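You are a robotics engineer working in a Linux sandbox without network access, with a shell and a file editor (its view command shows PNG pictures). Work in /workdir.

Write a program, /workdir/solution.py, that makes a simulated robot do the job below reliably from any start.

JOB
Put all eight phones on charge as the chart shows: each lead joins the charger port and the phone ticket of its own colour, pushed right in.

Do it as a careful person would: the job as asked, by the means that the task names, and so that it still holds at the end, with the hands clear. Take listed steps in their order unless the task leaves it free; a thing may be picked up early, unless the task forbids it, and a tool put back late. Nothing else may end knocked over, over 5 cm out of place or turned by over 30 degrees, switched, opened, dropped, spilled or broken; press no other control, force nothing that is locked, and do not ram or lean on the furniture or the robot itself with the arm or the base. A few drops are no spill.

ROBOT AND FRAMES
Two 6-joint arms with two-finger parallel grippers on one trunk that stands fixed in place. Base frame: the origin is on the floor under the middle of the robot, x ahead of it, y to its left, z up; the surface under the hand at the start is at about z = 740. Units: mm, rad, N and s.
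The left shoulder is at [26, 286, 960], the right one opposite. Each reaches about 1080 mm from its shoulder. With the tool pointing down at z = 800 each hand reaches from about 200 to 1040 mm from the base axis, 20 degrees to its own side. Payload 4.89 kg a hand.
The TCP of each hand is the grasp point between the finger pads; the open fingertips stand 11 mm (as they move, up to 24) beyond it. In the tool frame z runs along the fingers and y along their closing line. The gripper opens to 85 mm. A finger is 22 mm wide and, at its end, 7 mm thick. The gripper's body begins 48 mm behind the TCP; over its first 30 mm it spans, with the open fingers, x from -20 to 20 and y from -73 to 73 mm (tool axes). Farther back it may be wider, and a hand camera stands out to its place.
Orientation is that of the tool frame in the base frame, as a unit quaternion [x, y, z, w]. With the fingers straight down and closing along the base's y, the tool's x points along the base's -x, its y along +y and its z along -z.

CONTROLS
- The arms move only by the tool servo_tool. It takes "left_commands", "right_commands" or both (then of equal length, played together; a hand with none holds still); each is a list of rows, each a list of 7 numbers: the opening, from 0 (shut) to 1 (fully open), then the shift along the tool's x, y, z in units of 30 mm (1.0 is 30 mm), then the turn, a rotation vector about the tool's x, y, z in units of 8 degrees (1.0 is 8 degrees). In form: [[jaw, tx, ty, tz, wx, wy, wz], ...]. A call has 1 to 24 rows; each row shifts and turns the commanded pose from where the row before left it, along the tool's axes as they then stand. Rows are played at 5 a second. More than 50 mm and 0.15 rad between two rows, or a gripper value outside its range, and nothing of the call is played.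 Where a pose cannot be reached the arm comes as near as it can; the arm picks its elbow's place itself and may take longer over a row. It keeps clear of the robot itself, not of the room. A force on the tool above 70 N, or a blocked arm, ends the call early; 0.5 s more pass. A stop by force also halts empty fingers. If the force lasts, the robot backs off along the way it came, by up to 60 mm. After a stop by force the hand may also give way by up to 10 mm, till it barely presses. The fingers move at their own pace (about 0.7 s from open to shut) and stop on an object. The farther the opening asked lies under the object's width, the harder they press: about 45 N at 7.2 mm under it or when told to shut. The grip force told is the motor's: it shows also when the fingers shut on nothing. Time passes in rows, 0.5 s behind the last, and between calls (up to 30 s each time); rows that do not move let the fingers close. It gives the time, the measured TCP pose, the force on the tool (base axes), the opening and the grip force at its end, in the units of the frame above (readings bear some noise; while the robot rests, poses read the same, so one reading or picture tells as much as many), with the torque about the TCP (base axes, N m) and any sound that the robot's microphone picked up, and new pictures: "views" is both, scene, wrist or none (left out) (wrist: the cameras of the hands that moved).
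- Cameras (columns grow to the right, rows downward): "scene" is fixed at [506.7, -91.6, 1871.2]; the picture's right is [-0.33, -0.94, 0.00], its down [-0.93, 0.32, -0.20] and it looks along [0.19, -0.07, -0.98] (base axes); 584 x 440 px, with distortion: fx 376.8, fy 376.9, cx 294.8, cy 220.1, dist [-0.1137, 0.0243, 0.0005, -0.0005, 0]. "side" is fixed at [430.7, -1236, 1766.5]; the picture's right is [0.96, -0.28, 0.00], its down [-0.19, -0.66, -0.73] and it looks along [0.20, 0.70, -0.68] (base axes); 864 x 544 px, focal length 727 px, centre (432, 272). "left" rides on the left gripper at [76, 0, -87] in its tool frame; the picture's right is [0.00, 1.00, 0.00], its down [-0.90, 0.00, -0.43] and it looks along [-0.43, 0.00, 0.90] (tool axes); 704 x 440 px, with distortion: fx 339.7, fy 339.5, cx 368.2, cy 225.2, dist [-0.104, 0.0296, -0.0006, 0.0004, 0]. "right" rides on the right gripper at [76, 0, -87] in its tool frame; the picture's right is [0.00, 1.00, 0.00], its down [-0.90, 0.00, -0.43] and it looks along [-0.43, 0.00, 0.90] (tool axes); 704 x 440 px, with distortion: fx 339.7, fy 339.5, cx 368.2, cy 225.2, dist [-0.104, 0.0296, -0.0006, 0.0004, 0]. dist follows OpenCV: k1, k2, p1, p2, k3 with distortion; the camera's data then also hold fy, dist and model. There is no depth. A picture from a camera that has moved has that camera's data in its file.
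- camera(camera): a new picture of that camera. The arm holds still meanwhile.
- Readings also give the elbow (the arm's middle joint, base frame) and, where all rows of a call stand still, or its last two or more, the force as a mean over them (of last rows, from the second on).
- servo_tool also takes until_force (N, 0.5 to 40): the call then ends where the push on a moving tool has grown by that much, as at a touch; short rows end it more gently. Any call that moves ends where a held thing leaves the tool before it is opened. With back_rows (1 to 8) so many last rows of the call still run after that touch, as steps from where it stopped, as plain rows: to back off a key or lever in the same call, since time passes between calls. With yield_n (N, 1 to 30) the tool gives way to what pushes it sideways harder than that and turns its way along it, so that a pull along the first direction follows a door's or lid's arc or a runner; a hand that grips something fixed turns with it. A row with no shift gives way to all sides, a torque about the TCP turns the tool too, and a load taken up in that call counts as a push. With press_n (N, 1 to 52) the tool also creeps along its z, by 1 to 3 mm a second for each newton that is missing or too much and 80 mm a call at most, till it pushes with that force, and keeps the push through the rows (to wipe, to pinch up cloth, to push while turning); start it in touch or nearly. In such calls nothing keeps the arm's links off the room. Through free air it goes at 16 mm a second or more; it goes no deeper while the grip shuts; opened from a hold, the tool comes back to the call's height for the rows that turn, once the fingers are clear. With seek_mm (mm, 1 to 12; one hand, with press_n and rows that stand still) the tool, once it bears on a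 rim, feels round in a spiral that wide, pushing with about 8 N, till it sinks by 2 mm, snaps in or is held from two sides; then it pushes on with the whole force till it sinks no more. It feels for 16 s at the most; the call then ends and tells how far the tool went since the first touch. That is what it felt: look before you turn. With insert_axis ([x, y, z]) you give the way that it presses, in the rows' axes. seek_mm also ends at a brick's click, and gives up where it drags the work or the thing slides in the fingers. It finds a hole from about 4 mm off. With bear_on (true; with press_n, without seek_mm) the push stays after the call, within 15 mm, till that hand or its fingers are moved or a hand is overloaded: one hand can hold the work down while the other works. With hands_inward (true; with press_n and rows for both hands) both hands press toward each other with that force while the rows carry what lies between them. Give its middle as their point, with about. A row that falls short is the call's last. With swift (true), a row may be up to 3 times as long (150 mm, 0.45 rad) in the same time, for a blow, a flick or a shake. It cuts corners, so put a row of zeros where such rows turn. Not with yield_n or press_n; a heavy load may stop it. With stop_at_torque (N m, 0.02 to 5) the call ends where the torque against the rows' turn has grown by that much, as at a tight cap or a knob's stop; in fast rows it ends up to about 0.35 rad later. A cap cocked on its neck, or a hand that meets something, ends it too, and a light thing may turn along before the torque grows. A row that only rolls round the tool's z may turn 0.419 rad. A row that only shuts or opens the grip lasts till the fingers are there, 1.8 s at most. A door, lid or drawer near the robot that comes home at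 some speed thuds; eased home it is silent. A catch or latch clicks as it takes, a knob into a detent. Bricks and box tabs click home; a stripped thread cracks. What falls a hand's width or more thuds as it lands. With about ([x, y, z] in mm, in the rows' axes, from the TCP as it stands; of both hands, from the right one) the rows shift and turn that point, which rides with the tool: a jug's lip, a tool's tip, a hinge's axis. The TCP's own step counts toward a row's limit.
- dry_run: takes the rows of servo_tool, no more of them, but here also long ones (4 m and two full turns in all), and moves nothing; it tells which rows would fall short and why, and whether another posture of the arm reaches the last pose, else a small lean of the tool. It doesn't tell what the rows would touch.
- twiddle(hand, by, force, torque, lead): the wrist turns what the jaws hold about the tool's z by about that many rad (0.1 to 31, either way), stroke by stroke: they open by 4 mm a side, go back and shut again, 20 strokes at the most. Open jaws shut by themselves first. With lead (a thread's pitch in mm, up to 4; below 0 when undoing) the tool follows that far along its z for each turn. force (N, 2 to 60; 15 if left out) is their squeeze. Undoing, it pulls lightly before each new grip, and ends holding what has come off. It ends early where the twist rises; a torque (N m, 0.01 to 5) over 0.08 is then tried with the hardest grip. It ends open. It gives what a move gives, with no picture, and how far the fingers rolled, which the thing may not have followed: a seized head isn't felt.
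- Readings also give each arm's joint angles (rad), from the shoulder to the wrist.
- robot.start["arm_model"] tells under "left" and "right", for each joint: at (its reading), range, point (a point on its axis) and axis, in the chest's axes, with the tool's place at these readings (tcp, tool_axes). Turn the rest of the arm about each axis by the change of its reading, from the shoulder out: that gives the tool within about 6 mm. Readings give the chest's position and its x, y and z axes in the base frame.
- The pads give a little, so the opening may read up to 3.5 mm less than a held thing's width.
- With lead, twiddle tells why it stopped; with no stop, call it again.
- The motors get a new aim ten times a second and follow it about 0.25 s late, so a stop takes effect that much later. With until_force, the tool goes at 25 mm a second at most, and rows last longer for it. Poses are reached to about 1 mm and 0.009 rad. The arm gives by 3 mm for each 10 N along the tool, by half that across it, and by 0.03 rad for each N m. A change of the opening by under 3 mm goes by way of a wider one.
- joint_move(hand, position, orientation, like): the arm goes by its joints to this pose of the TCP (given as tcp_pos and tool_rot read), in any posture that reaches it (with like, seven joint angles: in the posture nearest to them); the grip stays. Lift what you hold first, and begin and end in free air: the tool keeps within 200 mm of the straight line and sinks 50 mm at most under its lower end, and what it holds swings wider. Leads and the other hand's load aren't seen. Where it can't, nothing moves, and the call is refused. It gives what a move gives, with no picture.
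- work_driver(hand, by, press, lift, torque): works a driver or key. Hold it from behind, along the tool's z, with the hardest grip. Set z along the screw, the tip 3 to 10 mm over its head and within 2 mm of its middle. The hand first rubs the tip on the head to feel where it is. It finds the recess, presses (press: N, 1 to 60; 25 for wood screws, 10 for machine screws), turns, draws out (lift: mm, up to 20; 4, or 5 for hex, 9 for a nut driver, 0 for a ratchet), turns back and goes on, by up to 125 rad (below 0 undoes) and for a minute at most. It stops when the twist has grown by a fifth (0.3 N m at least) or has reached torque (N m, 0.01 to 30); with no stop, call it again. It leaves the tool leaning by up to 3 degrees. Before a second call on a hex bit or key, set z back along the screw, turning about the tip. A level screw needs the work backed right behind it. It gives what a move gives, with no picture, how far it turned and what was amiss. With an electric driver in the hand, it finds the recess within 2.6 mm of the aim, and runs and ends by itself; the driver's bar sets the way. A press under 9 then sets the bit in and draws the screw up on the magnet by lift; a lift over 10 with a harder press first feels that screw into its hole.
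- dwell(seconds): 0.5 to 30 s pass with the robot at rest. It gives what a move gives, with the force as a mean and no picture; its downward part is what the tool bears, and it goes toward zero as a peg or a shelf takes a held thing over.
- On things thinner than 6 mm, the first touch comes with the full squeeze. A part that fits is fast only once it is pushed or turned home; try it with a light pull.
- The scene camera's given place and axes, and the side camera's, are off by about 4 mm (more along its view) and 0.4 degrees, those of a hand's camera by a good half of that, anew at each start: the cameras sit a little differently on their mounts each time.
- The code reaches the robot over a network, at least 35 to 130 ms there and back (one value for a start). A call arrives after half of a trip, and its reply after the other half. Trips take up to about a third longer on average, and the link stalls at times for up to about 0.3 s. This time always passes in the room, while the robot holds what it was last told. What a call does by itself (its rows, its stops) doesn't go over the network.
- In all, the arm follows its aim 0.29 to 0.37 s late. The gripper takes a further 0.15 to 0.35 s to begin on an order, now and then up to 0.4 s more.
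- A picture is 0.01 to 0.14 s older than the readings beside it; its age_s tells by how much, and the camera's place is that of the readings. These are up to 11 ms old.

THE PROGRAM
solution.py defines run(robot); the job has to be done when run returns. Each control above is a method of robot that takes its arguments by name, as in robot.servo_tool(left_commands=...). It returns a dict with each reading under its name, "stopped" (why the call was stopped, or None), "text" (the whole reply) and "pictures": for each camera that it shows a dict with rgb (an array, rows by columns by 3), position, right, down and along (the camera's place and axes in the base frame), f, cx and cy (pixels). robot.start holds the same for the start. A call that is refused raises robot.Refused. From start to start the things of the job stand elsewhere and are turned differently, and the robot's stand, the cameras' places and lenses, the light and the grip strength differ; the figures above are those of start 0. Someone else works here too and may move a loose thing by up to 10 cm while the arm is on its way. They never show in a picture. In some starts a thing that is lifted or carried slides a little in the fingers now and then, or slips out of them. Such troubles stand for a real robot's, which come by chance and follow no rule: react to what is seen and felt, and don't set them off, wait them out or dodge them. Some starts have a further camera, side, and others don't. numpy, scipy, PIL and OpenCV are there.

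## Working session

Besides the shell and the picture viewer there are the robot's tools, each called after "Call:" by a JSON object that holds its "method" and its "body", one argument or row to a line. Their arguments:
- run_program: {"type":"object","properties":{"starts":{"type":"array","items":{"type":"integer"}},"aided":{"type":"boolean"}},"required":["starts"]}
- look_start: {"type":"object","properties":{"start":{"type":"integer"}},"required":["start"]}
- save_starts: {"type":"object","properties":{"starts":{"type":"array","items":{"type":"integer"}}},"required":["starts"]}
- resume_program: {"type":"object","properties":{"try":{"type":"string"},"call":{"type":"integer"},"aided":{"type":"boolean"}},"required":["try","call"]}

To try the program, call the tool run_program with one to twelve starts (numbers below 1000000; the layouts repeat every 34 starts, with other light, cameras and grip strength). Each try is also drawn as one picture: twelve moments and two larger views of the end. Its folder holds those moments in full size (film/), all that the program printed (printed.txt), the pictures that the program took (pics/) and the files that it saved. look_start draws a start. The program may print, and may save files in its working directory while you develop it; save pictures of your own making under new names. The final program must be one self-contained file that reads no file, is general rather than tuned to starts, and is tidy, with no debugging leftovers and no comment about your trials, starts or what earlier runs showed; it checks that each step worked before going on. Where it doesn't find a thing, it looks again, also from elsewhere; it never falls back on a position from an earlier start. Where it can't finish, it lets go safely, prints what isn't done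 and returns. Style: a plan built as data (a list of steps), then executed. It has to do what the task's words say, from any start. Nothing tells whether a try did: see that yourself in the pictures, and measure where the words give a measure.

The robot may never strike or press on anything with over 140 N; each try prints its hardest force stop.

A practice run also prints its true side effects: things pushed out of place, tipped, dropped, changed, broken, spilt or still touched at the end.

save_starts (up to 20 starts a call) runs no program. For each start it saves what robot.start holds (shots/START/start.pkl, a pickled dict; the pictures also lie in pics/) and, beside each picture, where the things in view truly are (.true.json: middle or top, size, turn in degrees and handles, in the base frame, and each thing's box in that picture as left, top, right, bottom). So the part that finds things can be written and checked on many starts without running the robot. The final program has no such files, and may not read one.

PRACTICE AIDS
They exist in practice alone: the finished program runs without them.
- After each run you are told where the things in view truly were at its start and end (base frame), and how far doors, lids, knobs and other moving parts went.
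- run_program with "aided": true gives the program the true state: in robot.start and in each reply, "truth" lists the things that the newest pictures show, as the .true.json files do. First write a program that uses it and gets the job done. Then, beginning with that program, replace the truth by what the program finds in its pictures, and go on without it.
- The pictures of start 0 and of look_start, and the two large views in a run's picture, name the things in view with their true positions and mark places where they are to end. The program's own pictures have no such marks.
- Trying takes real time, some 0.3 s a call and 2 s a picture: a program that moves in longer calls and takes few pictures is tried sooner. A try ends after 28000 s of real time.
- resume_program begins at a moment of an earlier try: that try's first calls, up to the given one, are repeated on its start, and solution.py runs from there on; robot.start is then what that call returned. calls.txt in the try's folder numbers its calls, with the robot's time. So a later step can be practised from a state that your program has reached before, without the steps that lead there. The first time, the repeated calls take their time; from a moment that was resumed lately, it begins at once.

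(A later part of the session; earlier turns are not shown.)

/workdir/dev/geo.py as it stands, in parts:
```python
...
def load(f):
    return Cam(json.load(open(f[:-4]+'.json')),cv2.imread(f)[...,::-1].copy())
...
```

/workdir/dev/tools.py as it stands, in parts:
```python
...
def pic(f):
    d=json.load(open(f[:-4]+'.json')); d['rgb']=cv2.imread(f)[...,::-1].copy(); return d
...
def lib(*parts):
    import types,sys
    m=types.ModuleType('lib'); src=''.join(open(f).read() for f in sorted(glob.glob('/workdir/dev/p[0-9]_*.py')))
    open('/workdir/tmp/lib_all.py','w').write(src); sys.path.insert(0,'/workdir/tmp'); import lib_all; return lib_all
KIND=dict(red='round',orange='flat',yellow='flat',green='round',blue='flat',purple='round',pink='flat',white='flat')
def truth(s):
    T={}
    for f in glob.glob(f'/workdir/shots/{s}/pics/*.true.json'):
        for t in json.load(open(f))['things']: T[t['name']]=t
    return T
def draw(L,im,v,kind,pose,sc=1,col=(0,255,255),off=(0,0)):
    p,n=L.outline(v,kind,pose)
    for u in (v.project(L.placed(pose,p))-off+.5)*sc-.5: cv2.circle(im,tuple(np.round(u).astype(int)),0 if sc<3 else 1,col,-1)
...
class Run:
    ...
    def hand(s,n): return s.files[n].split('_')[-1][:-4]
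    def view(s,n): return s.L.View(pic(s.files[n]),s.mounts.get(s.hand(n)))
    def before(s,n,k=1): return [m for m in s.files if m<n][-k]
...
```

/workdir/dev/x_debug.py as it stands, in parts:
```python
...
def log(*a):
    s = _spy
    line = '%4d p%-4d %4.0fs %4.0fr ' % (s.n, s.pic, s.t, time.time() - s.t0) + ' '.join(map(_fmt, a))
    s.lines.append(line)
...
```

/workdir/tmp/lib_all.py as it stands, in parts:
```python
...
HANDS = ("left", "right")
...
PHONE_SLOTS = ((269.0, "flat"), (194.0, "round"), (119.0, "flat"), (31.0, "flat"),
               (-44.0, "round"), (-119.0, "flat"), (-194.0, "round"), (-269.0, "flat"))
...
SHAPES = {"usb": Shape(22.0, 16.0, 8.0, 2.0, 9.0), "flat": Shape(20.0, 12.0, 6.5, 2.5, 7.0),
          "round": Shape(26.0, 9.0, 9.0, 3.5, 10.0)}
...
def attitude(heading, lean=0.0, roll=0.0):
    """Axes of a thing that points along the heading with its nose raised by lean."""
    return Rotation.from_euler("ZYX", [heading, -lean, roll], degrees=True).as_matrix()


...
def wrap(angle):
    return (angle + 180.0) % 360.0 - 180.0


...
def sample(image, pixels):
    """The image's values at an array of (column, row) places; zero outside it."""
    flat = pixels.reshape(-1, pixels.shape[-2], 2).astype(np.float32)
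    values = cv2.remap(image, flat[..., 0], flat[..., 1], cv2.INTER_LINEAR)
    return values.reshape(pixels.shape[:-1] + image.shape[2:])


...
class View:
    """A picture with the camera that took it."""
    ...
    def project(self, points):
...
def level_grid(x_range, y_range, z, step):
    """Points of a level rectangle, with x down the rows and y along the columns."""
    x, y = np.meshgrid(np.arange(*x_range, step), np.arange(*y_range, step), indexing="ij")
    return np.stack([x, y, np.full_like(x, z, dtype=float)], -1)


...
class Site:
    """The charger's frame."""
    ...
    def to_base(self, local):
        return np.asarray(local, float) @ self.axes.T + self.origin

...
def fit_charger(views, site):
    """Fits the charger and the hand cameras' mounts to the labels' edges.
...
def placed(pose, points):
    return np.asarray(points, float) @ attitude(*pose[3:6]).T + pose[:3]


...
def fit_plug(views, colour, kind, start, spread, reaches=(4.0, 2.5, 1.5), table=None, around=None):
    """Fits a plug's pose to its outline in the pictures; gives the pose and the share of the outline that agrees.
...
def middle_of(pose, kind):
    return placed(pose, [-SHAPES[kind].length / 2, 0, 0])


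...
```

View /workdir/tmp/a.png

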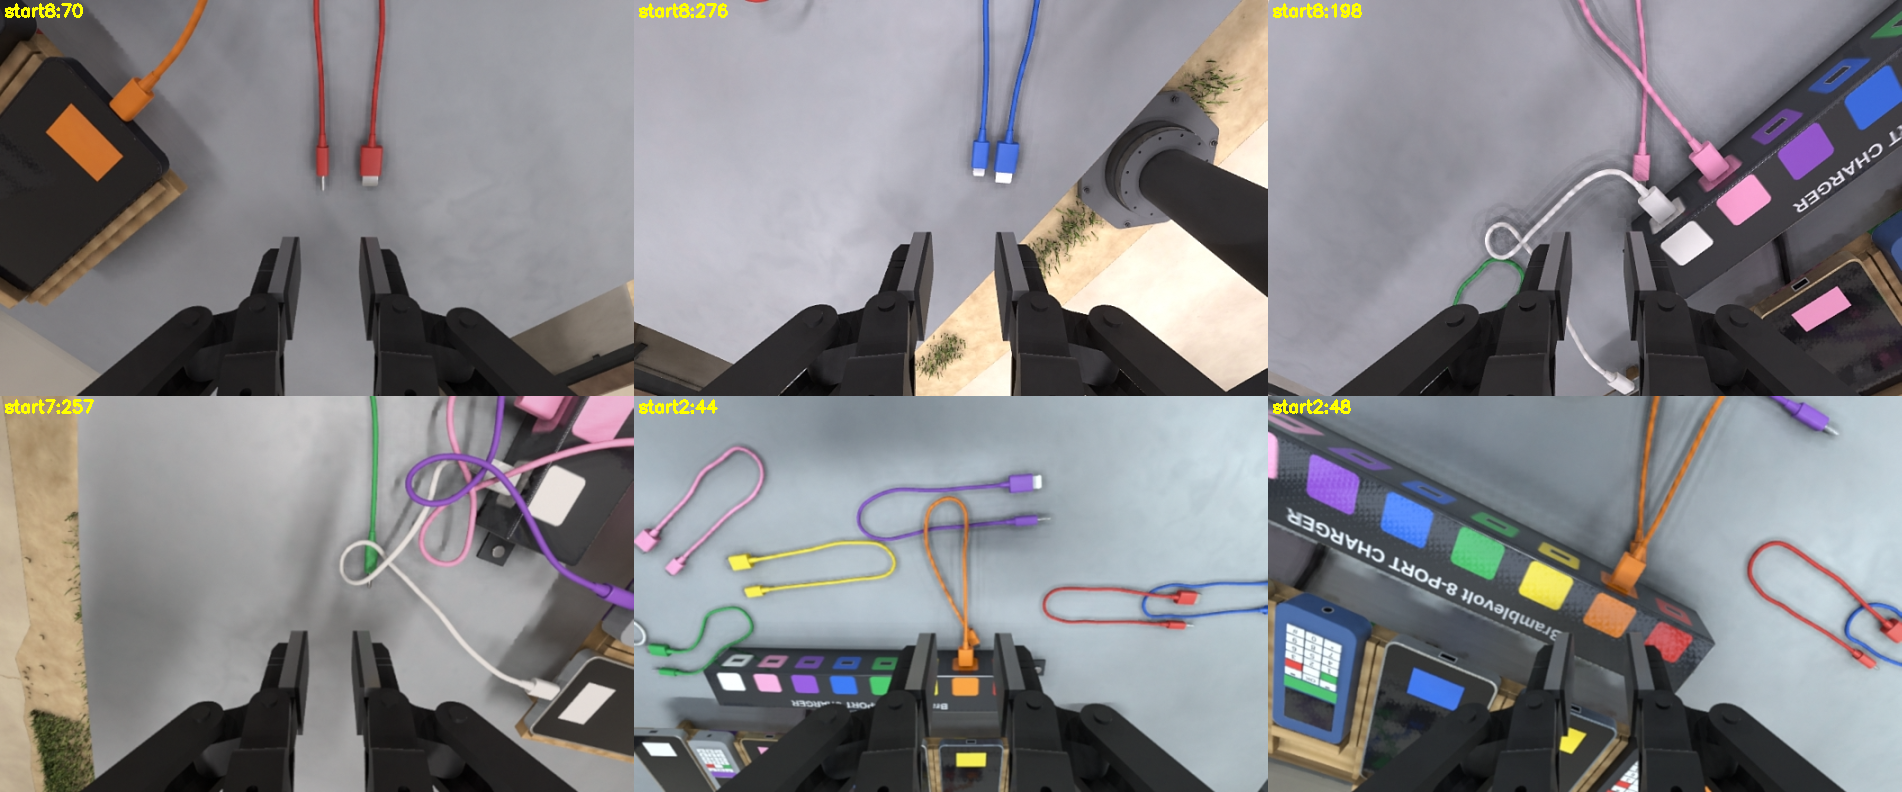

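```bash
cd /workdir; cat > tmp/e1.py <<'E'
import sys; sys.path.insert(0,'/workdir/dev')
from tools import *
L=lib(); globals().update(vars(L))
for s in (0,7,8,2):
    R=Run(f'010_start{s}',L); T=truth(s); print(s,R.site.origin,R.site.heading,{h:m.round(2) for h,m in R.mounts.items()})
    for l in R.lines:
        if ' == ' in l: c,end=l.split()[-2:]
        if ' sight ' in l and end=='charger' and f'{c} usb plug' in T:
            n=int(l.split()[1][1:]); tr=T[f'{c} usb plug']; h=tr['yaw']+90
            p0=np.r_[np.array(tr['centre'])+attitude(h)[:,0]*6.5,h,0,0]; p0[2]=744
            out=[]
            for m in (R.before(n),n):
                v=R.view(m); p,ag=fit_plug([v],c,'usb',p0,(5,5,.01,8,.01,.01),(7,4,2.5,1.5))
                d=(p[:3]-p0[:3])@attitude(h); age=json.load(open(R.files[m][:-4]+'.json'))['age_s']
                tool=R.tool(m); cam=(v.told_place-tool[:3])@attitude(*tool[3:])
                out.append('ax %.1f lat %.1f h %.1f ag %.2f age %.2f cam %s'%(d[0],d[1],wrap(p[3]-h),ag,age,cam.round(1)))
            print('  ',c[:3],R.hand(n)[0],' | '.join(out))
E
python tmp/e1.py; pip list 2>/dev/null | grep -i -E "mujoco|numba|torch|skimage|scikit|pyflakes"
```

```text
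0 [ 774.7 -230.   770.6] 0.04 {'left': array([ 0.93, -1.33, -2.79, -0.24, -0.34, -0.02]), 'right': array([-0.13, -1.74, -1.12, -0.16,  0.37, -0.55])}
   ora r ax 1.1 lat 0.4 h -0.2 ag 1.00 age 0.10 cam [-75.8   0.7  87.7] | ax 1.0 lat 0.6 h -0.3 ag 0.92 age 0.09 cam [-75.8   0.5  87.4]
   ora r ax 0.8 lat 0.0 h 0.1 ag 0.99 age 0.09 cam [-76.    0.4  87.3] | ax 0.9 lat 0.9 h 0.5 ag 0.92 age 0.09 cam [-76.1   0.6  87.6]
   red r ax 0.8 lat 0.0 h 0.3 ag 1.00 age 0.07 cam [-75.9   0.5  87.6] | ax 0.7 lat 0.7 h 0.5 ag 0.97 age 0.10 cam [-75.7   0.7  87.4]
   yel r ax 1.2 lat -1.1 h 0.1 ag 0.95 age 0.07 cam [-75.7  -0.5  87.5] | ax 1.3 lat -0.3 h 0.3 ag 0.97 age 0.08 cam [-75.6  -0.4  87.2]
   gre r ax 1.0 lat -0.8 h -0.2 ag 1.00 age 0.10 cam [-75.9  -0.3  87.2] | ax 0.5 lat -0.2 h 0.2 ag 1.00 age 0.09 cam [-75.9  -0.1  87.3]
   blu r ax 0.1 lat 0.2 h -0.1 ag 1.00 age 0.08 cam [-75.7   0.3  87.2] | ax 0.6 lat 0.9 h 0.3 ag 1.00 age 0.08 cam [-75.3   0.4  87.5]
7 [ 774.6 -230.4  770.2] 0.02 {'left': array([-1.41, -0.31,  2.41, -0.21, -0.54, -0.38]), 'right': array([ 0.78, -1.37,  0.4 , -0.38, -0.17,  0.03])}
   ora r ax 0.5 lat 0.4 h -0.5 ag 1.00 age 0.03 cam [-75.2   0.1  87.5] | ax 0.1 lat 1.3 h 0.3 ag 0.99 age 0.02 cam [-75.6   0.7  87.6]
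   red l ax -0.2 lat -2.0 h 0.1 ag 0.95 age 0.03 cam [-74.3  -1.5  87.8] | ax -0.4 lat -1.3 h 0.7 ag 0.96 age 0.03 cam [-74.8  -0.7  87.4]
   yel r ax 0.2 lat -1.2 h 0.4 ag 0.96 age 0.04 cam [-76.   -0.4  87.5] | ax 0.4 lat -0.8 h -0.0 ag 0.96 age 0.04 cam [-76.2  -0.4  86.9]
   gre r ax -0.7 lat -1.2 h -0.2 ag 0.93 age 0.02 cam [-76.2   0.2  87.7] | ax -0.4 lat -0.4 h 0.5 ag 0.92 age 0.02 cam [-75.5  -0.8  87.4]
   blu r ax 0.5 lat 0.2 h -0.2 ag 0.93 age 0.04 cam [-75.9   0.2  87.3] | ax 0.2 lat 1.1 h 1.0 ag 0.97 age 0.04 cam [-76.2   1.   87.7]
8 [ 825.  -130.5  770.7] 0.02 {'left': array([ 1.02, -0.43, -1.29, -0.06,  0.33, -0.47]), 'right': array([ 0.99,  0.83,  4.27, -0.1 , -0.04, -0.15])}
   ora l ax 2.1 lat 2.7 h -0.7 ag 0.97 age 0.04 cam [-75.5   1.6  87.8] | ax 2.0 lat 3.7 h 0.1 ag 0.99 age 0.04 cam [-75.6   1.9  87.6]
   red l ax 0.8 lat 1.9 h 0.2 ag 1.00 age 0.02 cam [-77.3   0.8  87.6] | ax 0.3 lat 2.7 h 0.6 ag 1.00 age 0.04 cam [-77.4   1.2  87.8]
   red l ax 0.8 lat 3.4 h 0.1 ag 1.00 age 0.05 cam [-76.9   1.1  87.6] | ax 0.3 lat 4.3 h 0.4 ag 0.96 age 0.02 cam [-77.3   1.3  87.9]
   yel r ax 1.4 lat -0.3 h -0.9 ag 0.97 age 0.03 cam [-74.9   0.5  87.5] | ax 0.9 lat 0.2 h 0.0 ag 1.00 age 0.04 cam [-75.2   0.3  87. ]
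   gre r ax 0.3 lat -0.6 h -0.4 ag 0.99 age 0.03 cam [-75.4   0.4  87.5] | ax 0.4 lat 0.2 h 0.3 ag 1.00 age 0.03 cam [-75.3   0.8  87.1]
   blu r ax 0.2 lat -1.3 h -5.3 ag 1.00 age 0.04 cam [-76.2  -0.4  87.2] | ax 0.1 lat -0.0 h -4.4 ag 1.00 age 0.03 cam [-76.3   0.   87.4]
   blu r ax 0.1 lat -0.8 h -4.8 ag 1.00 age 0.03 cam [-76.3   0.3  87.4] | ax 0.0 lat -0.3 h -4.4 ag 0.99 age 0.02 cam [-76.2  -0.1  87.2]
2 [ 825.5 -279.9  770.4] -0.04 {'left': array([-1.68,  0.48,  1.95, -0.02,  0.54,  0.02]), 'right': array([ 1.31, -1.95, -0.99,  0.03, -0.3 , -0.11])}
   ora r ax 0.5 lat -0.6 h -0.3 ag 0.95 age 0.04 cam [-76.1  -0.4  87.3] | ax 0.2 lat -0.2 h 0.3 ag 0.97 age 0.02 cam [-76.   -0.6  87.5]
   red r ax 0.4 lat -1.2 h -0.3 ag 0.97 age 0.04 cam [-75.9  -0.6  87.7] | ax -0.0 lat -0.4 h -0.5 ag 0.95 age 0.03 cam [-75.9  -0.6  87.5]
   yel r ax 0.5 lat 0.5 h -0.3 ag 0.87 age 0.05 cam [-75.3   0.9  87.7] | ax 0.5 lat 0.8 h -0.9 ag 0.96 age 0.03 cam [-75.5   0.8  87.4]
   gre r ax -0.2 lat 0.4 h 1.2 ag 0.84 age 0.02 cam [-75.3   0.2  87.2] | ax -0.3 lat 1.3 h 2.2 ag 0.75 age 0.04 cam [-75.7   0.5  87.4]
   blu l ax -1.3 lat 2.8 h -2.4 ag 0.96 age 0.03 cam [-76.8   1.5  87.6] | ax -1.4 lat 2.9 h -2.5 ag 0.97 age 0.03 cam [-76.3   1.6  87.9]
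   blu l ax 0.0 lat 0.0 h 0.0 ag 0.00 age 0.02 cam [-77.    1.7  87.3] | ax 0.0 lat 0.0 h 0.0 ag 0.00 age 0.03 cam [-76.6   2.   87.9]
   blu r ax 0.0 lat 0.0 h 0.0 ag 0.00 age 0.03 cam [-75.3  -0.1  87.4] | ax 0.0 lat 0.0 h 0.0 ag 0.00 age 0.05 cam [-75.    0.2  87.3]
```

```bash
cd /workdir; cat > tmp/e2.py <<'E'
import sys; sys.path.insert(0,'/workdir/dev')
from tools import *
L=lib(); globals().update(vars(L))
np.set_printoptions(suppress=True,linewidth=200,precision=2)
for s in (8,7,2):
    R=Run(f'010_start{s}',L)
    for hand in HANDS:
        ns=[n for n in R.files if R.hand(n)==hand]; out=[]
        for n in ns:
            d=json.load(open(R.files[n][:-4]+'.json')); t=R.tool(n); A=attitude(*t[3:])
            C=np.array([d['right'],d['down'],d['along']]).T
            out.append((t,A,np.array(d['position'])-t[:3],A.T@C))
        # constant in the tool frame + constant in the base frame
        M=np.vstack([np.hstack([A,np.eye(3)[:,:2]]) for t,A,d,C in out]); b=np.concatenate([o[2] for o in out])
        x=np.linalg.lstsq(M,b,rcond=None)[0]; r=(b-M@x).reshape(-1,3)
        x1=np.linalg.lstsq(M[:,:3],b,rcond=None)[0]; r1=(b-M[:,:3]@x1).reshape(-1,3)
        Cm=Rotation.from_matrix([o[3] for o in out]); w=(Cm*Cm.mean().inv()).as_rotvec(degrees=True)
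        print(s,hand,len(ns),x,'rms',r.std(0),'| tool only',x1,r1.std(0),'rot',w.std(0))
        if s==8 and hand=='left':
            for o,a,ww in zip(out,r1,w): print('    ',o[0].round(),o[2]-o[1]@[-76,0,87],o[1]@ww)
E
python tmp/e2.py
```

```text
8 left 23 [-75.73   0.07  87.57  -1.67  -0.48] rms [0.17 0.16 0.19] | tool only [-76.97   0.2   87.66] [0.61 0.65 0.23] rot [0.06 0.05 0.05]
     [750.  98. 890. -49.  10.  -0.] [-1.42 -0.66  0.49] [-0.11  0.07 -0.06]
     [852.  97. 876.  -9.  30.  -0.] [-1.77 -0.55  0.45] [-0.05 -0.03  0.06]
     [763.  -4. 875.  21.  25.   0.] [-1.29 -0.1   0.71] [-0.05  0.04 -0.09]
     [684. -42. 873. 114.   0.   0.] [-1.65 -0.17  0.77] [0.04 0.05 0.03]
     [749. -13. 876. 114.  -0.  -0.] [-1.91 -0.39  0.55] [ 0.03  0.1  -0.01]
     [646. -18. 817.  -0.   0.  -0.] [-1.63 -0.37  0.45] [-0.07  0.01  0.07]
     [798. -18. 792.   0.   0.   0.] [-1.78 -0.5   0.26] [ 0.04  0.06 -0.03]
     [690. -17. 961.  -0.   0.   0.] [-1.23 -0.35  0.35] [-0.06  0.05 -0.03]
     [799. -18. 876.  -3.  -0.   0.] [-1.48 -0.12  0.8 ] [-0.06  0.04  0.06]
     [796. -87. 877.  -3.  -0.   0.] [-1.48 -0.52  0.4 ] [-0.03  0.03  0.05]
     [782. 139. 862.   0.  -0.   0.] [-1.45 -0.45  0.7 ] [ 0.    0.   -0.06]
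     [881. 139. 833.   0.  -0.   0.] [-1.4  -0.37  0.5 ] [-0.02  0.05 -0.03]
     [795. 286. 877.  54.   0.  -0.] [-1.38 -0.6   0.64] [ 0.09 -0.01  0.07]
     [852. 247. 875.  54.   0.   0.] [-1.75 -0.45  0.81] [ 0.04 -0.   -0.04]
     [795. 288. 875.  54.  -0.   0.] [-1.42 -0.07  0.63] [ 0.01  0.06 -0.08]
     [852. 244. 876.  54.   0.   0.] [-1.79 -0.27  0.91] [-0.02  0.03  0.06]
     [646.  27. 815.  -0.  -0.  -0.] [-1.37 -0.55  0.85] [0.07 0.05 0.03]
     [799.  27. 791.   0.  -0.  -0.] [-1.32 -0.42  0.55] [ 0.05  0.05 -0.04]
     [691.  27. 961.  -0.  -0.   0.] [-1.37 -0.6   0.25] [-0.    0.02 -0.01]
     [644. 100. 875. 109.  -0.   0.] [-1.88 -0.13  0.71] [ 0.03  0.07 -0.  ]
     [709. 124. 876. 110.  -0.  -0.] [-2.05 -0.15  0.74] [0.07 0.12 0.03]
     [778.  65. 859.   0.   6.  -0.] [-1.35 -0.32  0.45] [-0.08  0.01  0.03]
     [875.  64. 832.  -0.   6.   0.] [-1.44 -0.25  0.65] [ 0.01 -0.02 -0.06]
8 right 61 [-75.65   0.04  87.39   0.4   -0.4 ] rms [0.18 0.22 0.17] | tool only [-75.37  -0.13  87.37] [0.27 0.28 0.18] rot [0.07 0.07 0.05]
7 left 12 [-75.78   0.06  87.52   1.04   1.23] rms [0.29 0.19 0.21] | tool only [-74.75   0.63  87.44] [0.69 0.47 0.34] rot [0.05 0.07 0.05]
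7 right 75 [-75.68   0.03  87.32  -0.39   0.04] rms [0.23 0.24 0.19] | tool only [-75.92   0.02  87.33] [0.28 0.26 0.19] rot [0.06 0.05 0.05]
2 left 8 [-75.67   0.08  87.59  -1.53  -1.07] rms [0.2  0.22 0.2 ] | tool only [-76.71   0.29  87.78] [0.5  0.76 0.29] rot [0.06 0.05 0.03]
2 right 99 [-75.67   0.05  87.42   0.5   -0.23] rms [0.2  0.22 0.18] | tool only [-75.37  -0.11  87.4 ] [0.27 0.3  0.18] rot [0.05 0.06 0.05]
```

```bash
cd /workdir; cat > tmp/e3.py <<'E'
import sys; sys.path.insert(0,'/workdir/dev')
from tools import *
L=lib(); globals().update(vars(L))
np.set_printoptions(suppress=True,linewidth=200,precision=2)
for s in (8,7,2,0):
    R=Run(f'010_start{s}',L); ns=[n for n in R.files if n<=18]
    for mode in ('told','tcp','mean'):
        V={h:[] for h in HANDS}
        for h in HANDS:
            d=np.mean([np.array(pic(R.files[n])['position'])-placed(R.tool(n),[-75.7,0,87.45]) for n in list(R.files)[:60] if R.hand(n)==h],0)
            for n in ns:
                if R.hand(n)!=h: continue
                p=pic(R.files[n])
                if mode=='tcp': p['position']=placed(R.tool(n),[-75.7,0,87.45])
                if mode=='mean': p['position']=p['position']-d
                V[h].append(View(p))
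        site,m,ag=fit_charger(V,Site(*R.site.origin[:2],770,0)); print(s,mode,site.origin,round(site.heading,2),round(ag,3),m)
R=Run('010_start8',L); T=truth(8); ims=[]
for l in R.lines:
    if ' == ' in l: c,end=l.split()[-2:]
    if ' sight right' in l and end=='charger' and f'{c} usb plug' in T and len(ims)<12:
        n=int(l.split()[1][1:])
        for kind,name in (('usb','usb'),(KIND[c],'phone')):
            tr=T[f'{c} {name} plug']; h=tr['yaw']+90; sh=SHAPES[kind]
            p0=np.r_[np.array(tr['centre'])+attitude(h)[:,0]*(sh.length-sh.tip)/2,h,0,0]; p0[2]=740+sh.thick/2
            if c=='blue' and name=='phone': p0[:2]=[611.5,157.5]
            vs=[R.view(R.before(n)),R.view(n)]
            p,ag=fit_plug(vs,c,kind,p0,(5,5,.01,8,.01,.01),(7,4,2.5,1.5))
            for v in vs:
                u=v.project(middle_of(p,kind)).astype(int)-[22,38]; im=cv2.resize(v.rgb[u[1]:u[1]+76,u[0]:u[0]+44].astype(np.uint8),None,fx=7,fy=7,interpolation=cv2.INTER_CUBIC)
                draw(L,im,v,kind,p,7,(0,255,255),u); ims.append(im)
cv2.imwrite('tmp/a.png',np.vstack([np.hstack(ims[i:i+6]) for i in (0,6)])[...,::-1])
E
python tmp/e3.py
```

```text
8 told [ 824.96 -130.54  770.66] 0.02 0.877 {'left': array([ 1.04, -0.44, -1.3 , -0.05,  0.32, -0.48]), 'right': array([ 1.  ,  0.83,  4.27, -0.1 , -0.04, -0.16])}
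8 tcp [ 825.06 -130.31  770.17] -0.05 0.914 {'left': array([ 0.5 , -1.69, -1.82, -0.09,  0.21, -0.36]), 'right': array([ 1.05,  0.88,  5.16, -0.11, -0.12, -0.07])}
8 mean [ 824.61 -130.09  770.82] 0.01 0.918 {'left': array([ 0.99, -1.75, -1.87, -0.13, -0.08, -0.46]), 'right': array([ 1.  ,  0.98,  4.3 , -0.11, -0.03, -0.14])}
7 told [ 774.61 -230.36  770.09] 0.02 0.825 {'left': array([-1.39, -0.43,  2.51, -0.24, -0.54, -0.39]), 'right': array([ 0.8 , -1.44,  0.43, -0.39, -0.18,  0.03])}
7 tcp [ 775.05 -230.36  770.66] -0.04 0.885 {'left': array([-1.09,  1.45,  2.91, -0.07, -0.23, -0.26]), 'right': array([ 1.25, -0.66,  0.31, -0.24, -0.29,  0.13])}
7 mean [ 774.93 -230.56  770.62] 0.03 0.88 {'left': array([-1.41,  1.04,  2.75, -0.15, -0.22, -0.37]), 'right': array([ 0.65, -1.08,  0.2 , -0.33, -0.16,  0.02])}
2 told [ 825.51 -279.88  770.36] -0.04 0.838 {'left': array([-1.58,  0.43,  1.99, -0.02,  0.52,  0.02]), 'right': array([ 1.29, -2.03, -0.95,  0.02, -0.3 , -0.11])}
2 tcp [ 824.93 -279.6   770.74] -0.04 0.875 {'left': array([ 0.21, -0.46,  1.62,  0.03, -0.54, -0.05]), 'right': array([ 1.43, -1.64, -1.3 ,  0.04, -0.29, -0.08])}
2 mean [ 825.15 -279.7   770.46] -0.05 0.891 {'left': array([-0.41, -0.75,  1.43, -0.04, -0.26, -0.06]), 'right': array([ 1.24, -1.87, -0.92,  0.01, -0.28, -0.09])}
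0 told [ 774.72 -229.97  770.57] 0.04 0.824 {'left': array([ 0.93, -1.4 , -2.76, -0.23, -0.35, -0.04]), 'right': array([-0.14, -1.8 , -1.11, -0.16,  0.37, -0.55])}
0 tcp [ 775.02 -230.06  770.07] 0.03 0.904 {'left': array([ 1.26, -0.61, -1.7 , -0.15, -0.1 ,  0.04]), 'right': array([ 0.07, -1.93, -0.76, -0.05,  0.3 , -0.55])}
0 mean [ 774.98 -230.02  770.61] 0.05 0.877 {'left': array([ 1.17, -0.52, -2.03, -0.22, -0.05, -0.01]), 'right': array([-0.14, -1.88, -1.2 , -0.13,  0.36, -0.57])}
```

View /workdir/tmp/a.png

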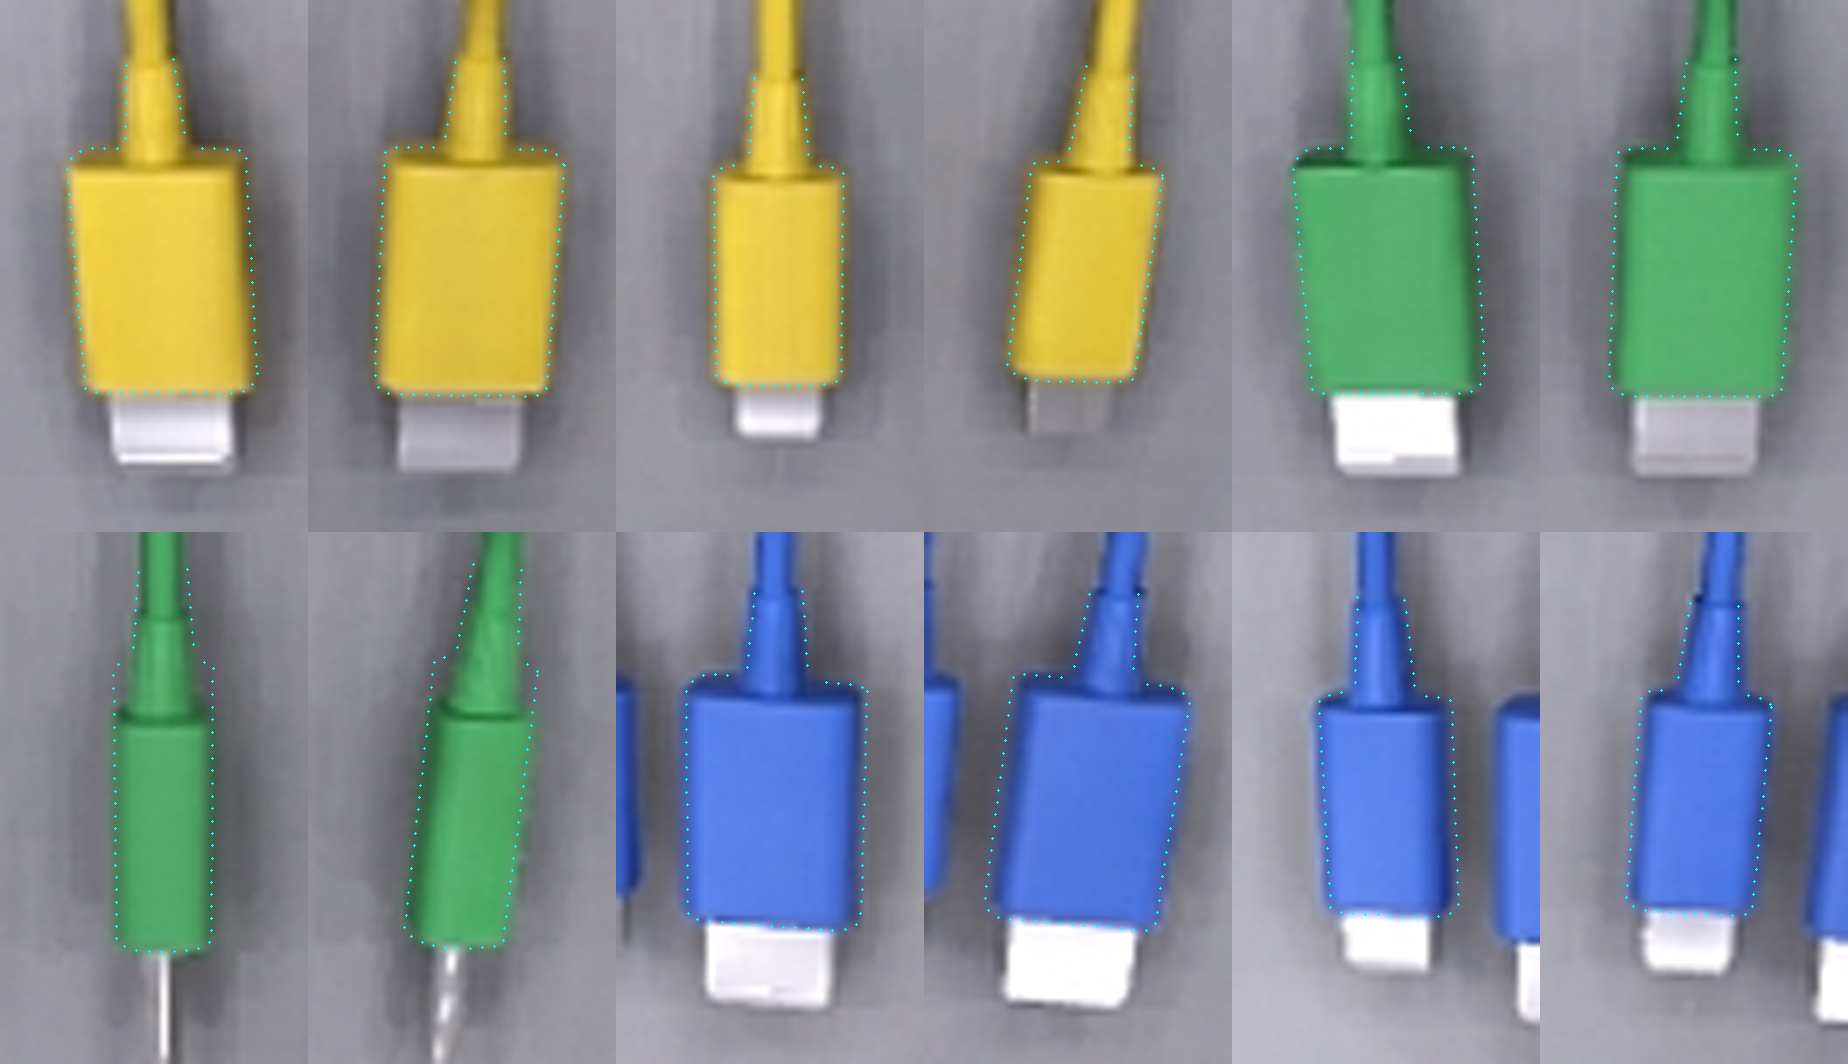

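```bash
cd /workdir; python - <<'E'
import re
for s in (0,7,8,2):
    out=[]
    for l in open(f'runs/010_start{s}/log.txt'):
        if ' == ' in l: c=l.split()[-2][:3]+l.split()[-1][0]
        if ' sight ' in l: sg=l.split('->')[1].strip()
        if ' hold ' in l:
            out.append([c,l.split()[1],sg,re.sub(r'.*seen ','',l).strip(),0])
        if ' ready ' in l: out[-1][-1]+=1
    print(s)
    for o in out: print('  ',*o)
E
```

```text
0
   redc p45 [-175.6 374.8 5.4 79.5 2.1 -5.6] 0.98 [0.5 0.6 -1.6] [0.4 -1.5 -0.0] 0.67 1
   redp p62 [-172.3 251.3 4.6 119.6 -1.8 3.2] 0.83 [-0.1 -0.1 -1.0] [0.0 1.2 0.0] 0.55 1
   yelc p78 [-78.1 -196.9 6.8 -86.2 6.7 2.7] 0.93 [1.5 -0.1 -3.8] [-0.5 -6.2 -0.1] 0.79 1
   yelp p95 [-121.1 -27.2 3.4 -95.5 -4.2 -2.6] 0.89 [0.3 -0.3 -1.7] [-0.3 -0.7 -0.0] 0.67 1
   whic p111 [-103.2 -440.1 4.1 -60.4 -1.0 -0.7] 0.84 [1.0 -0.1 -0.5] [0.2 -1.0 0.0] 0.46 1
   whip p129 [-159.9 -263.2 6.1 -112.5 7.6 1.4] 0.89 [-1.6 -0.5 -0.2] [0.1 0.5 0.0] 0.49 2
   pinc p150 [-220.2 -94.5 5.8 -117.1 4.4 0.7] 0.99 [-0.6 0.4 -2.1] [0.4 -4.2 -0.0] 0.75 2
   pinp p172 [-149.9 -188.1 3.4 -115.6 -5.3 -2.8] 0.96 [-1.2 -0.1 0.0] [0.2 -0.4 -0.0] 0.49 1
   purc p193 [-188.3 -20.3 5.9 150.7 4.1 -2.3] 0.97 [1.2 -0.0 -3.9] [0.3 -3.0 -0.1] 0.79 1
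   purp p210 [-43.3 0.3 7.2 60.2 5.8 3.4] 0.82 [-0.7 0.3 -1.4] [0.1 3.0 -0.0] 0.55 6
   grec p245 [2.8 -479.2 4.8 -60.9 1.0 -3.9] 0.98 [1.8 -0.2 -2.8] [-0.1 4.2 0.0] 0.81 1
   grep p263 [-182.0 -70.9 4.6 -123.6 -3.8 3.2] 0.83 [0.4 0.1 -0.6] [0.4 1.6 -0.0] 0.36 1
   bluc p279 [-99.0 448.0 5.6 98.1 2.3 -7.5] 0.98 [0.3 0.7 -2.2] [0.7 -4.5 -0.0] 0.72 1
   blup p297 [-170.0 68.5 3.3 118.5 -0.5 -1.4] 0.98 [0.2 -0.3 -1.0] [-0.9 0.2 0.0] 0.75 1
7
   orac p35 [-107.9 190.2 6.0 104.0 3.4 -6.8] 0.97 [0.6 -0.3 -3.1] [0.1 -3.1 -0.1] 0.84 1
   orap p54 [-49.1 180.8 3.5 66.7 -2.5 -3.3] 0.99 [0.9 0.6 -1.6] [0.0 1.6 -0.0] 0.90 1
   redc p69 [-124.3 466.1 6.3 93.6 5.0 4.0] 0.95 [0.3 0.6 -1.2] [0.1 -3.1 -0.1] 0.61 1
   redp p87 [-123.5 319.1 6.5 96.9 4.1 -8.1] 0.80 [-0.8 -0.4 -1.2] [-0.2 1.7 0.0] 0.60 2
   yelc p105 [-62.3 -187.9 5.6 -69.0 3.0 -4.0] 0.97 [0.2 -0.2 -2.3] [-0.4 -4.4 0.1] 0.84 1
   yelp p123 [-134.1 -31.1 3.5 -104.3 -1.8 -3.5] 0.98 [0.1 -0.1 -1.2] [-0.7 -0.3 0.0] 0.74 1
   whic p139 [-183.2 -390.8 6.2 -95.2 4.3 -4.7] 0.69 [0.1 0.2 -0.5] [0.3 0.3 -0.0] 0.24 2
   whip p162 [-158.2 -234.8 4.5 -119.9 0.0 -22.9] 0.81 [1.2 0.1 -0.5] [0.1 1.9 -0.0] 0.21 1
   pinc p177 [-212.0 -175.9 4.9 -71.7 1.9 -1.6] 0.97 [0.4 -0.4 -2.8] [-0.3 -4.2 0.0] 0.74 1
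   pinp p195 [-113.1 -190.8 3.5 -93.1 -4.6 -3.1] 0.95 [-0.4 -0.4 -0.6] [0.3 3.9 0.0] 0.67 1
   purc p211 [-188.2 160.4 3.9 72.3 0.0 0.1] 0.96 [1.8 -0.0 -2.7] [-0.1 -0.1 0.1] 0.94 1
   purp p228 [-166.9 27.9 4.5 117.5 -1.8 3.1] 0.79 [0.6 0.0 -1.2] [-0.4 3.2 0.0] 0.57 1
   grec p244 [-40.3 -360.0 4.8 -57.2 1.0 -3.5] 0.95 [0.9 -0.1 -1.5] [-0.1 -0.4 -0.0] 0.69 1
   bluc p278 [-216.2 403.7 6.5 80.7 5.7 3.1] 0.95 [1.8 -0.2 -4.3] [-0.2 -5.2 0.0] 0.85 1
   blup p296 [-185.8 79.3 3.3 123.9 -1.1 -1.7] 0.99 [1.3 -0.2 -1.8] [-0.1 2.0 0.0] 0.85 1
8
   orac p36 [-108.2 107.2 6.7 114.8 5.8 -4.4] 0.97 [-1.0 0.8 -0.9] [0.6 1.8 -0.1] 0.57 2
   orap p59 [-14.2 72.3 4.8 -2.6 4.0 -1.9] 0.81 [0.8 0.3 -2.6] [-0.0 -2.4 0.0] 0.90 1
   redc p82 [0.8 399.1 6.4 54.2 4.9 -5.2] 0.97 [1.0 0.7 -2.3] [0.5 -2.6 -0.0] 0.80 2
   redp p103 [-147.5 249.0 4.6 109.6 -5.6 6.0] 0.80 [-0.7 0.4 -1.3] [0.4 1.5 -0.0] 0.63 1
   yelc p119 [-46.5 -254.7 4.5 -86.4 1.1 -1.3] 0.99 [0.0 -0.3 -0.0] [-0.6 -0.6 -0.0] 0.80 1
   yelp p136 [-108.0 -81.8 3.3 -63.2 -3.8 0.7] 0.88 [-0.9 -0.3 0.2] [-0.4 3.7 0.1] 0.73 1
   whic p151 [-202.9 -449.7 5.8 -89.2 3.4 -4.3] 0.89 [-0.2 -0.2 -0.8] [0.1 0.7 -0.0] 0.48 1
   whip p169 [-192.0 -265.0 3.6 -120.4 -2.0 -5.4] 0.94 [0.2 -0.4 0.0] [0.1 0.2 -0.0] 0.39 1
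   pinc p185 [-127.4 -212.7 4.2 -76.9 -1.8 1.4] 0.99 [-1.6 -0.6 0.4] [-0.6 -2.9 0.0] 0.75 1
   purc p215 [-195.7 135.6 4.4 96.3 -1.0 -4.2] 0.97 [1.9 0.3 -1.5] [0.6 -0.8 0.0] 0.80 1
   purp p232 [-151.7 38.0 4.6 110.0 -1.3 3.6] 0.84 [0.6 0.1 -0.1] [-0.2 1.2 -0.0] 0.62 1
   grec p247 [-36.4 -466.7 5.4 -82.1 2.2 -5.5] 0.97 [1.6 0.0 -2.3] [-0.2 1.5 0.1] 0.87 1
   grep p265 [-180.5 -72.9 5.8 -122.3 2.9 1.2] 0.82 [0.4 -0.2 -0.6] [0.5 1.4 0.0] 0.50 1
2
   orac p35 [-89.8 170.3 4.9 95.1 2.1 -0.6] 0.98 [1.2 0.6 -1.2] [0.2 -1.6 -0.0] 0.67 1
   redc p97 [-70.8 375.8 6.0 86.1 4.0 -4.4] 0.91 [1.2 0.6 -1.8] [-0.3 -6.3 0.1] 0.60 2
   redp p119 [-116.7 246.4 4.5 98.8 0.0 2.0] 0.81 [1.7 0.6 -0.8] [-0.5 2.5 -0.0] 0.55 1
   yelc p135 [-111.8 -143.6 4.0 -82.5 -4.0 0.3] 0.93 [-0.1 0.7 0.4] [0.2 0.5 0.0] 0.62 1
   yelp p153 [-104.3 -40.3 3.3 -102.5 -1.3 -1.1] 0.94 [1.3 0.6 -1.4] [-0.4 -2.9 -0.0] 0.82 1
   whic p169 [-91.4 -465.1 6.1 -110.6 3.4 -7.4] 0.90 [0.1 0.3 -0.9] [0.3 -2.3 0.0] 0.39 1
   whip p187 [-96.2 -216.4 3.9 -104.1 0.3 -10.1] 0.94 [0.4 0.1 0.5] [-0.2 0.4 -0.0] 0.39 1
   pinc p203 [-133.2 -244.2 4.3 -56.1 -5.6 -3.2] 0.88 [-0.1 0.9 -0.8] [0.1 1.1 0.1] 0.71 1
   pinp p222 [-65.0 -194.5 3.9 -71.4 1.6 -1.2] 0.88 [0.1 0.1 -0.6] [-0.2 0.5 -0.0] 0.46 1
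   purc p237 [-191.7 175.0 4.0 94.9 0.0 -0.0] 0.95 [1.7 0.8 -0.6] [-0.1 -3.3 0.0] 0.67 1
   purp p255 [-160.2 176.5 4.6 104.5 -1.7 3.8] 0.80 [0.2 1.0 0.3] [0.6 -0.2 -0.0] 0.52 1
   grec p270 [4.8 -299.1 4.5 -94.5 -0.1 -4.6] 0.80 [2.1 0.3 -0.4] [-0.5 -1.8 -0.1] 0.65 1
   grep p287 [-148.8 -113.6 6.0 -142.2 3.1 3.0] 0.82 [0.3 0.5 -0.8] [0.5 1.7 -0.0] 0.52 1
   bluc p322 [-164.0 249.3 4.3 -4.4 -7.0 -3.2] 0.96 [2.4 0.9 -2.1] [-0.1 3.6 0.1] 0.76 1
   blup p340 [-188.7 77.4 3.5 124.0 0.6 -0.7] 0.98 [1.0 1.0 -0.9] [0.3 -3.0 -0.0] 0.65 1
```

```bash
cd /workdir; cat > tmp/e4.py <<'E'
import sys; sys.path.insert(0,'/workdir/dev')
from tools import *
L=lib(); globals().update(vars(L))
ims=[]
for s,n in ((0,5),(0,14),(0,16),(8,12),(8,16),(2,22),(2,24),(7,14)):
    R=Run(f'010_start{s}',L); v=R.view(n)
    g=level_grid((60,260),(-330,330),47,.75)[::-1,::-1]
    im=sample(v.rgb,v.project(R.site.to_base(g))).astype(np.uint8).copy()
    for x in range(60,260,20): cv2.putText(im,str(x),(0,int((260-x)/.75)),0,.4,(255,255,0))
    for y,_ in PHONE_SLOTS: cv2.line(im,(int((330-y)/.75),250),(int((330-y)/.75),266),(0,255,255))
    ims.append(im)
cv2.imwrite('tmp/a.png',np.vstack([np.hstack(ims[i:i+2]) for i in range(0,8,2)])[...,::-1])
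E
python tmp/e4.py
```

```text
(no output)
```

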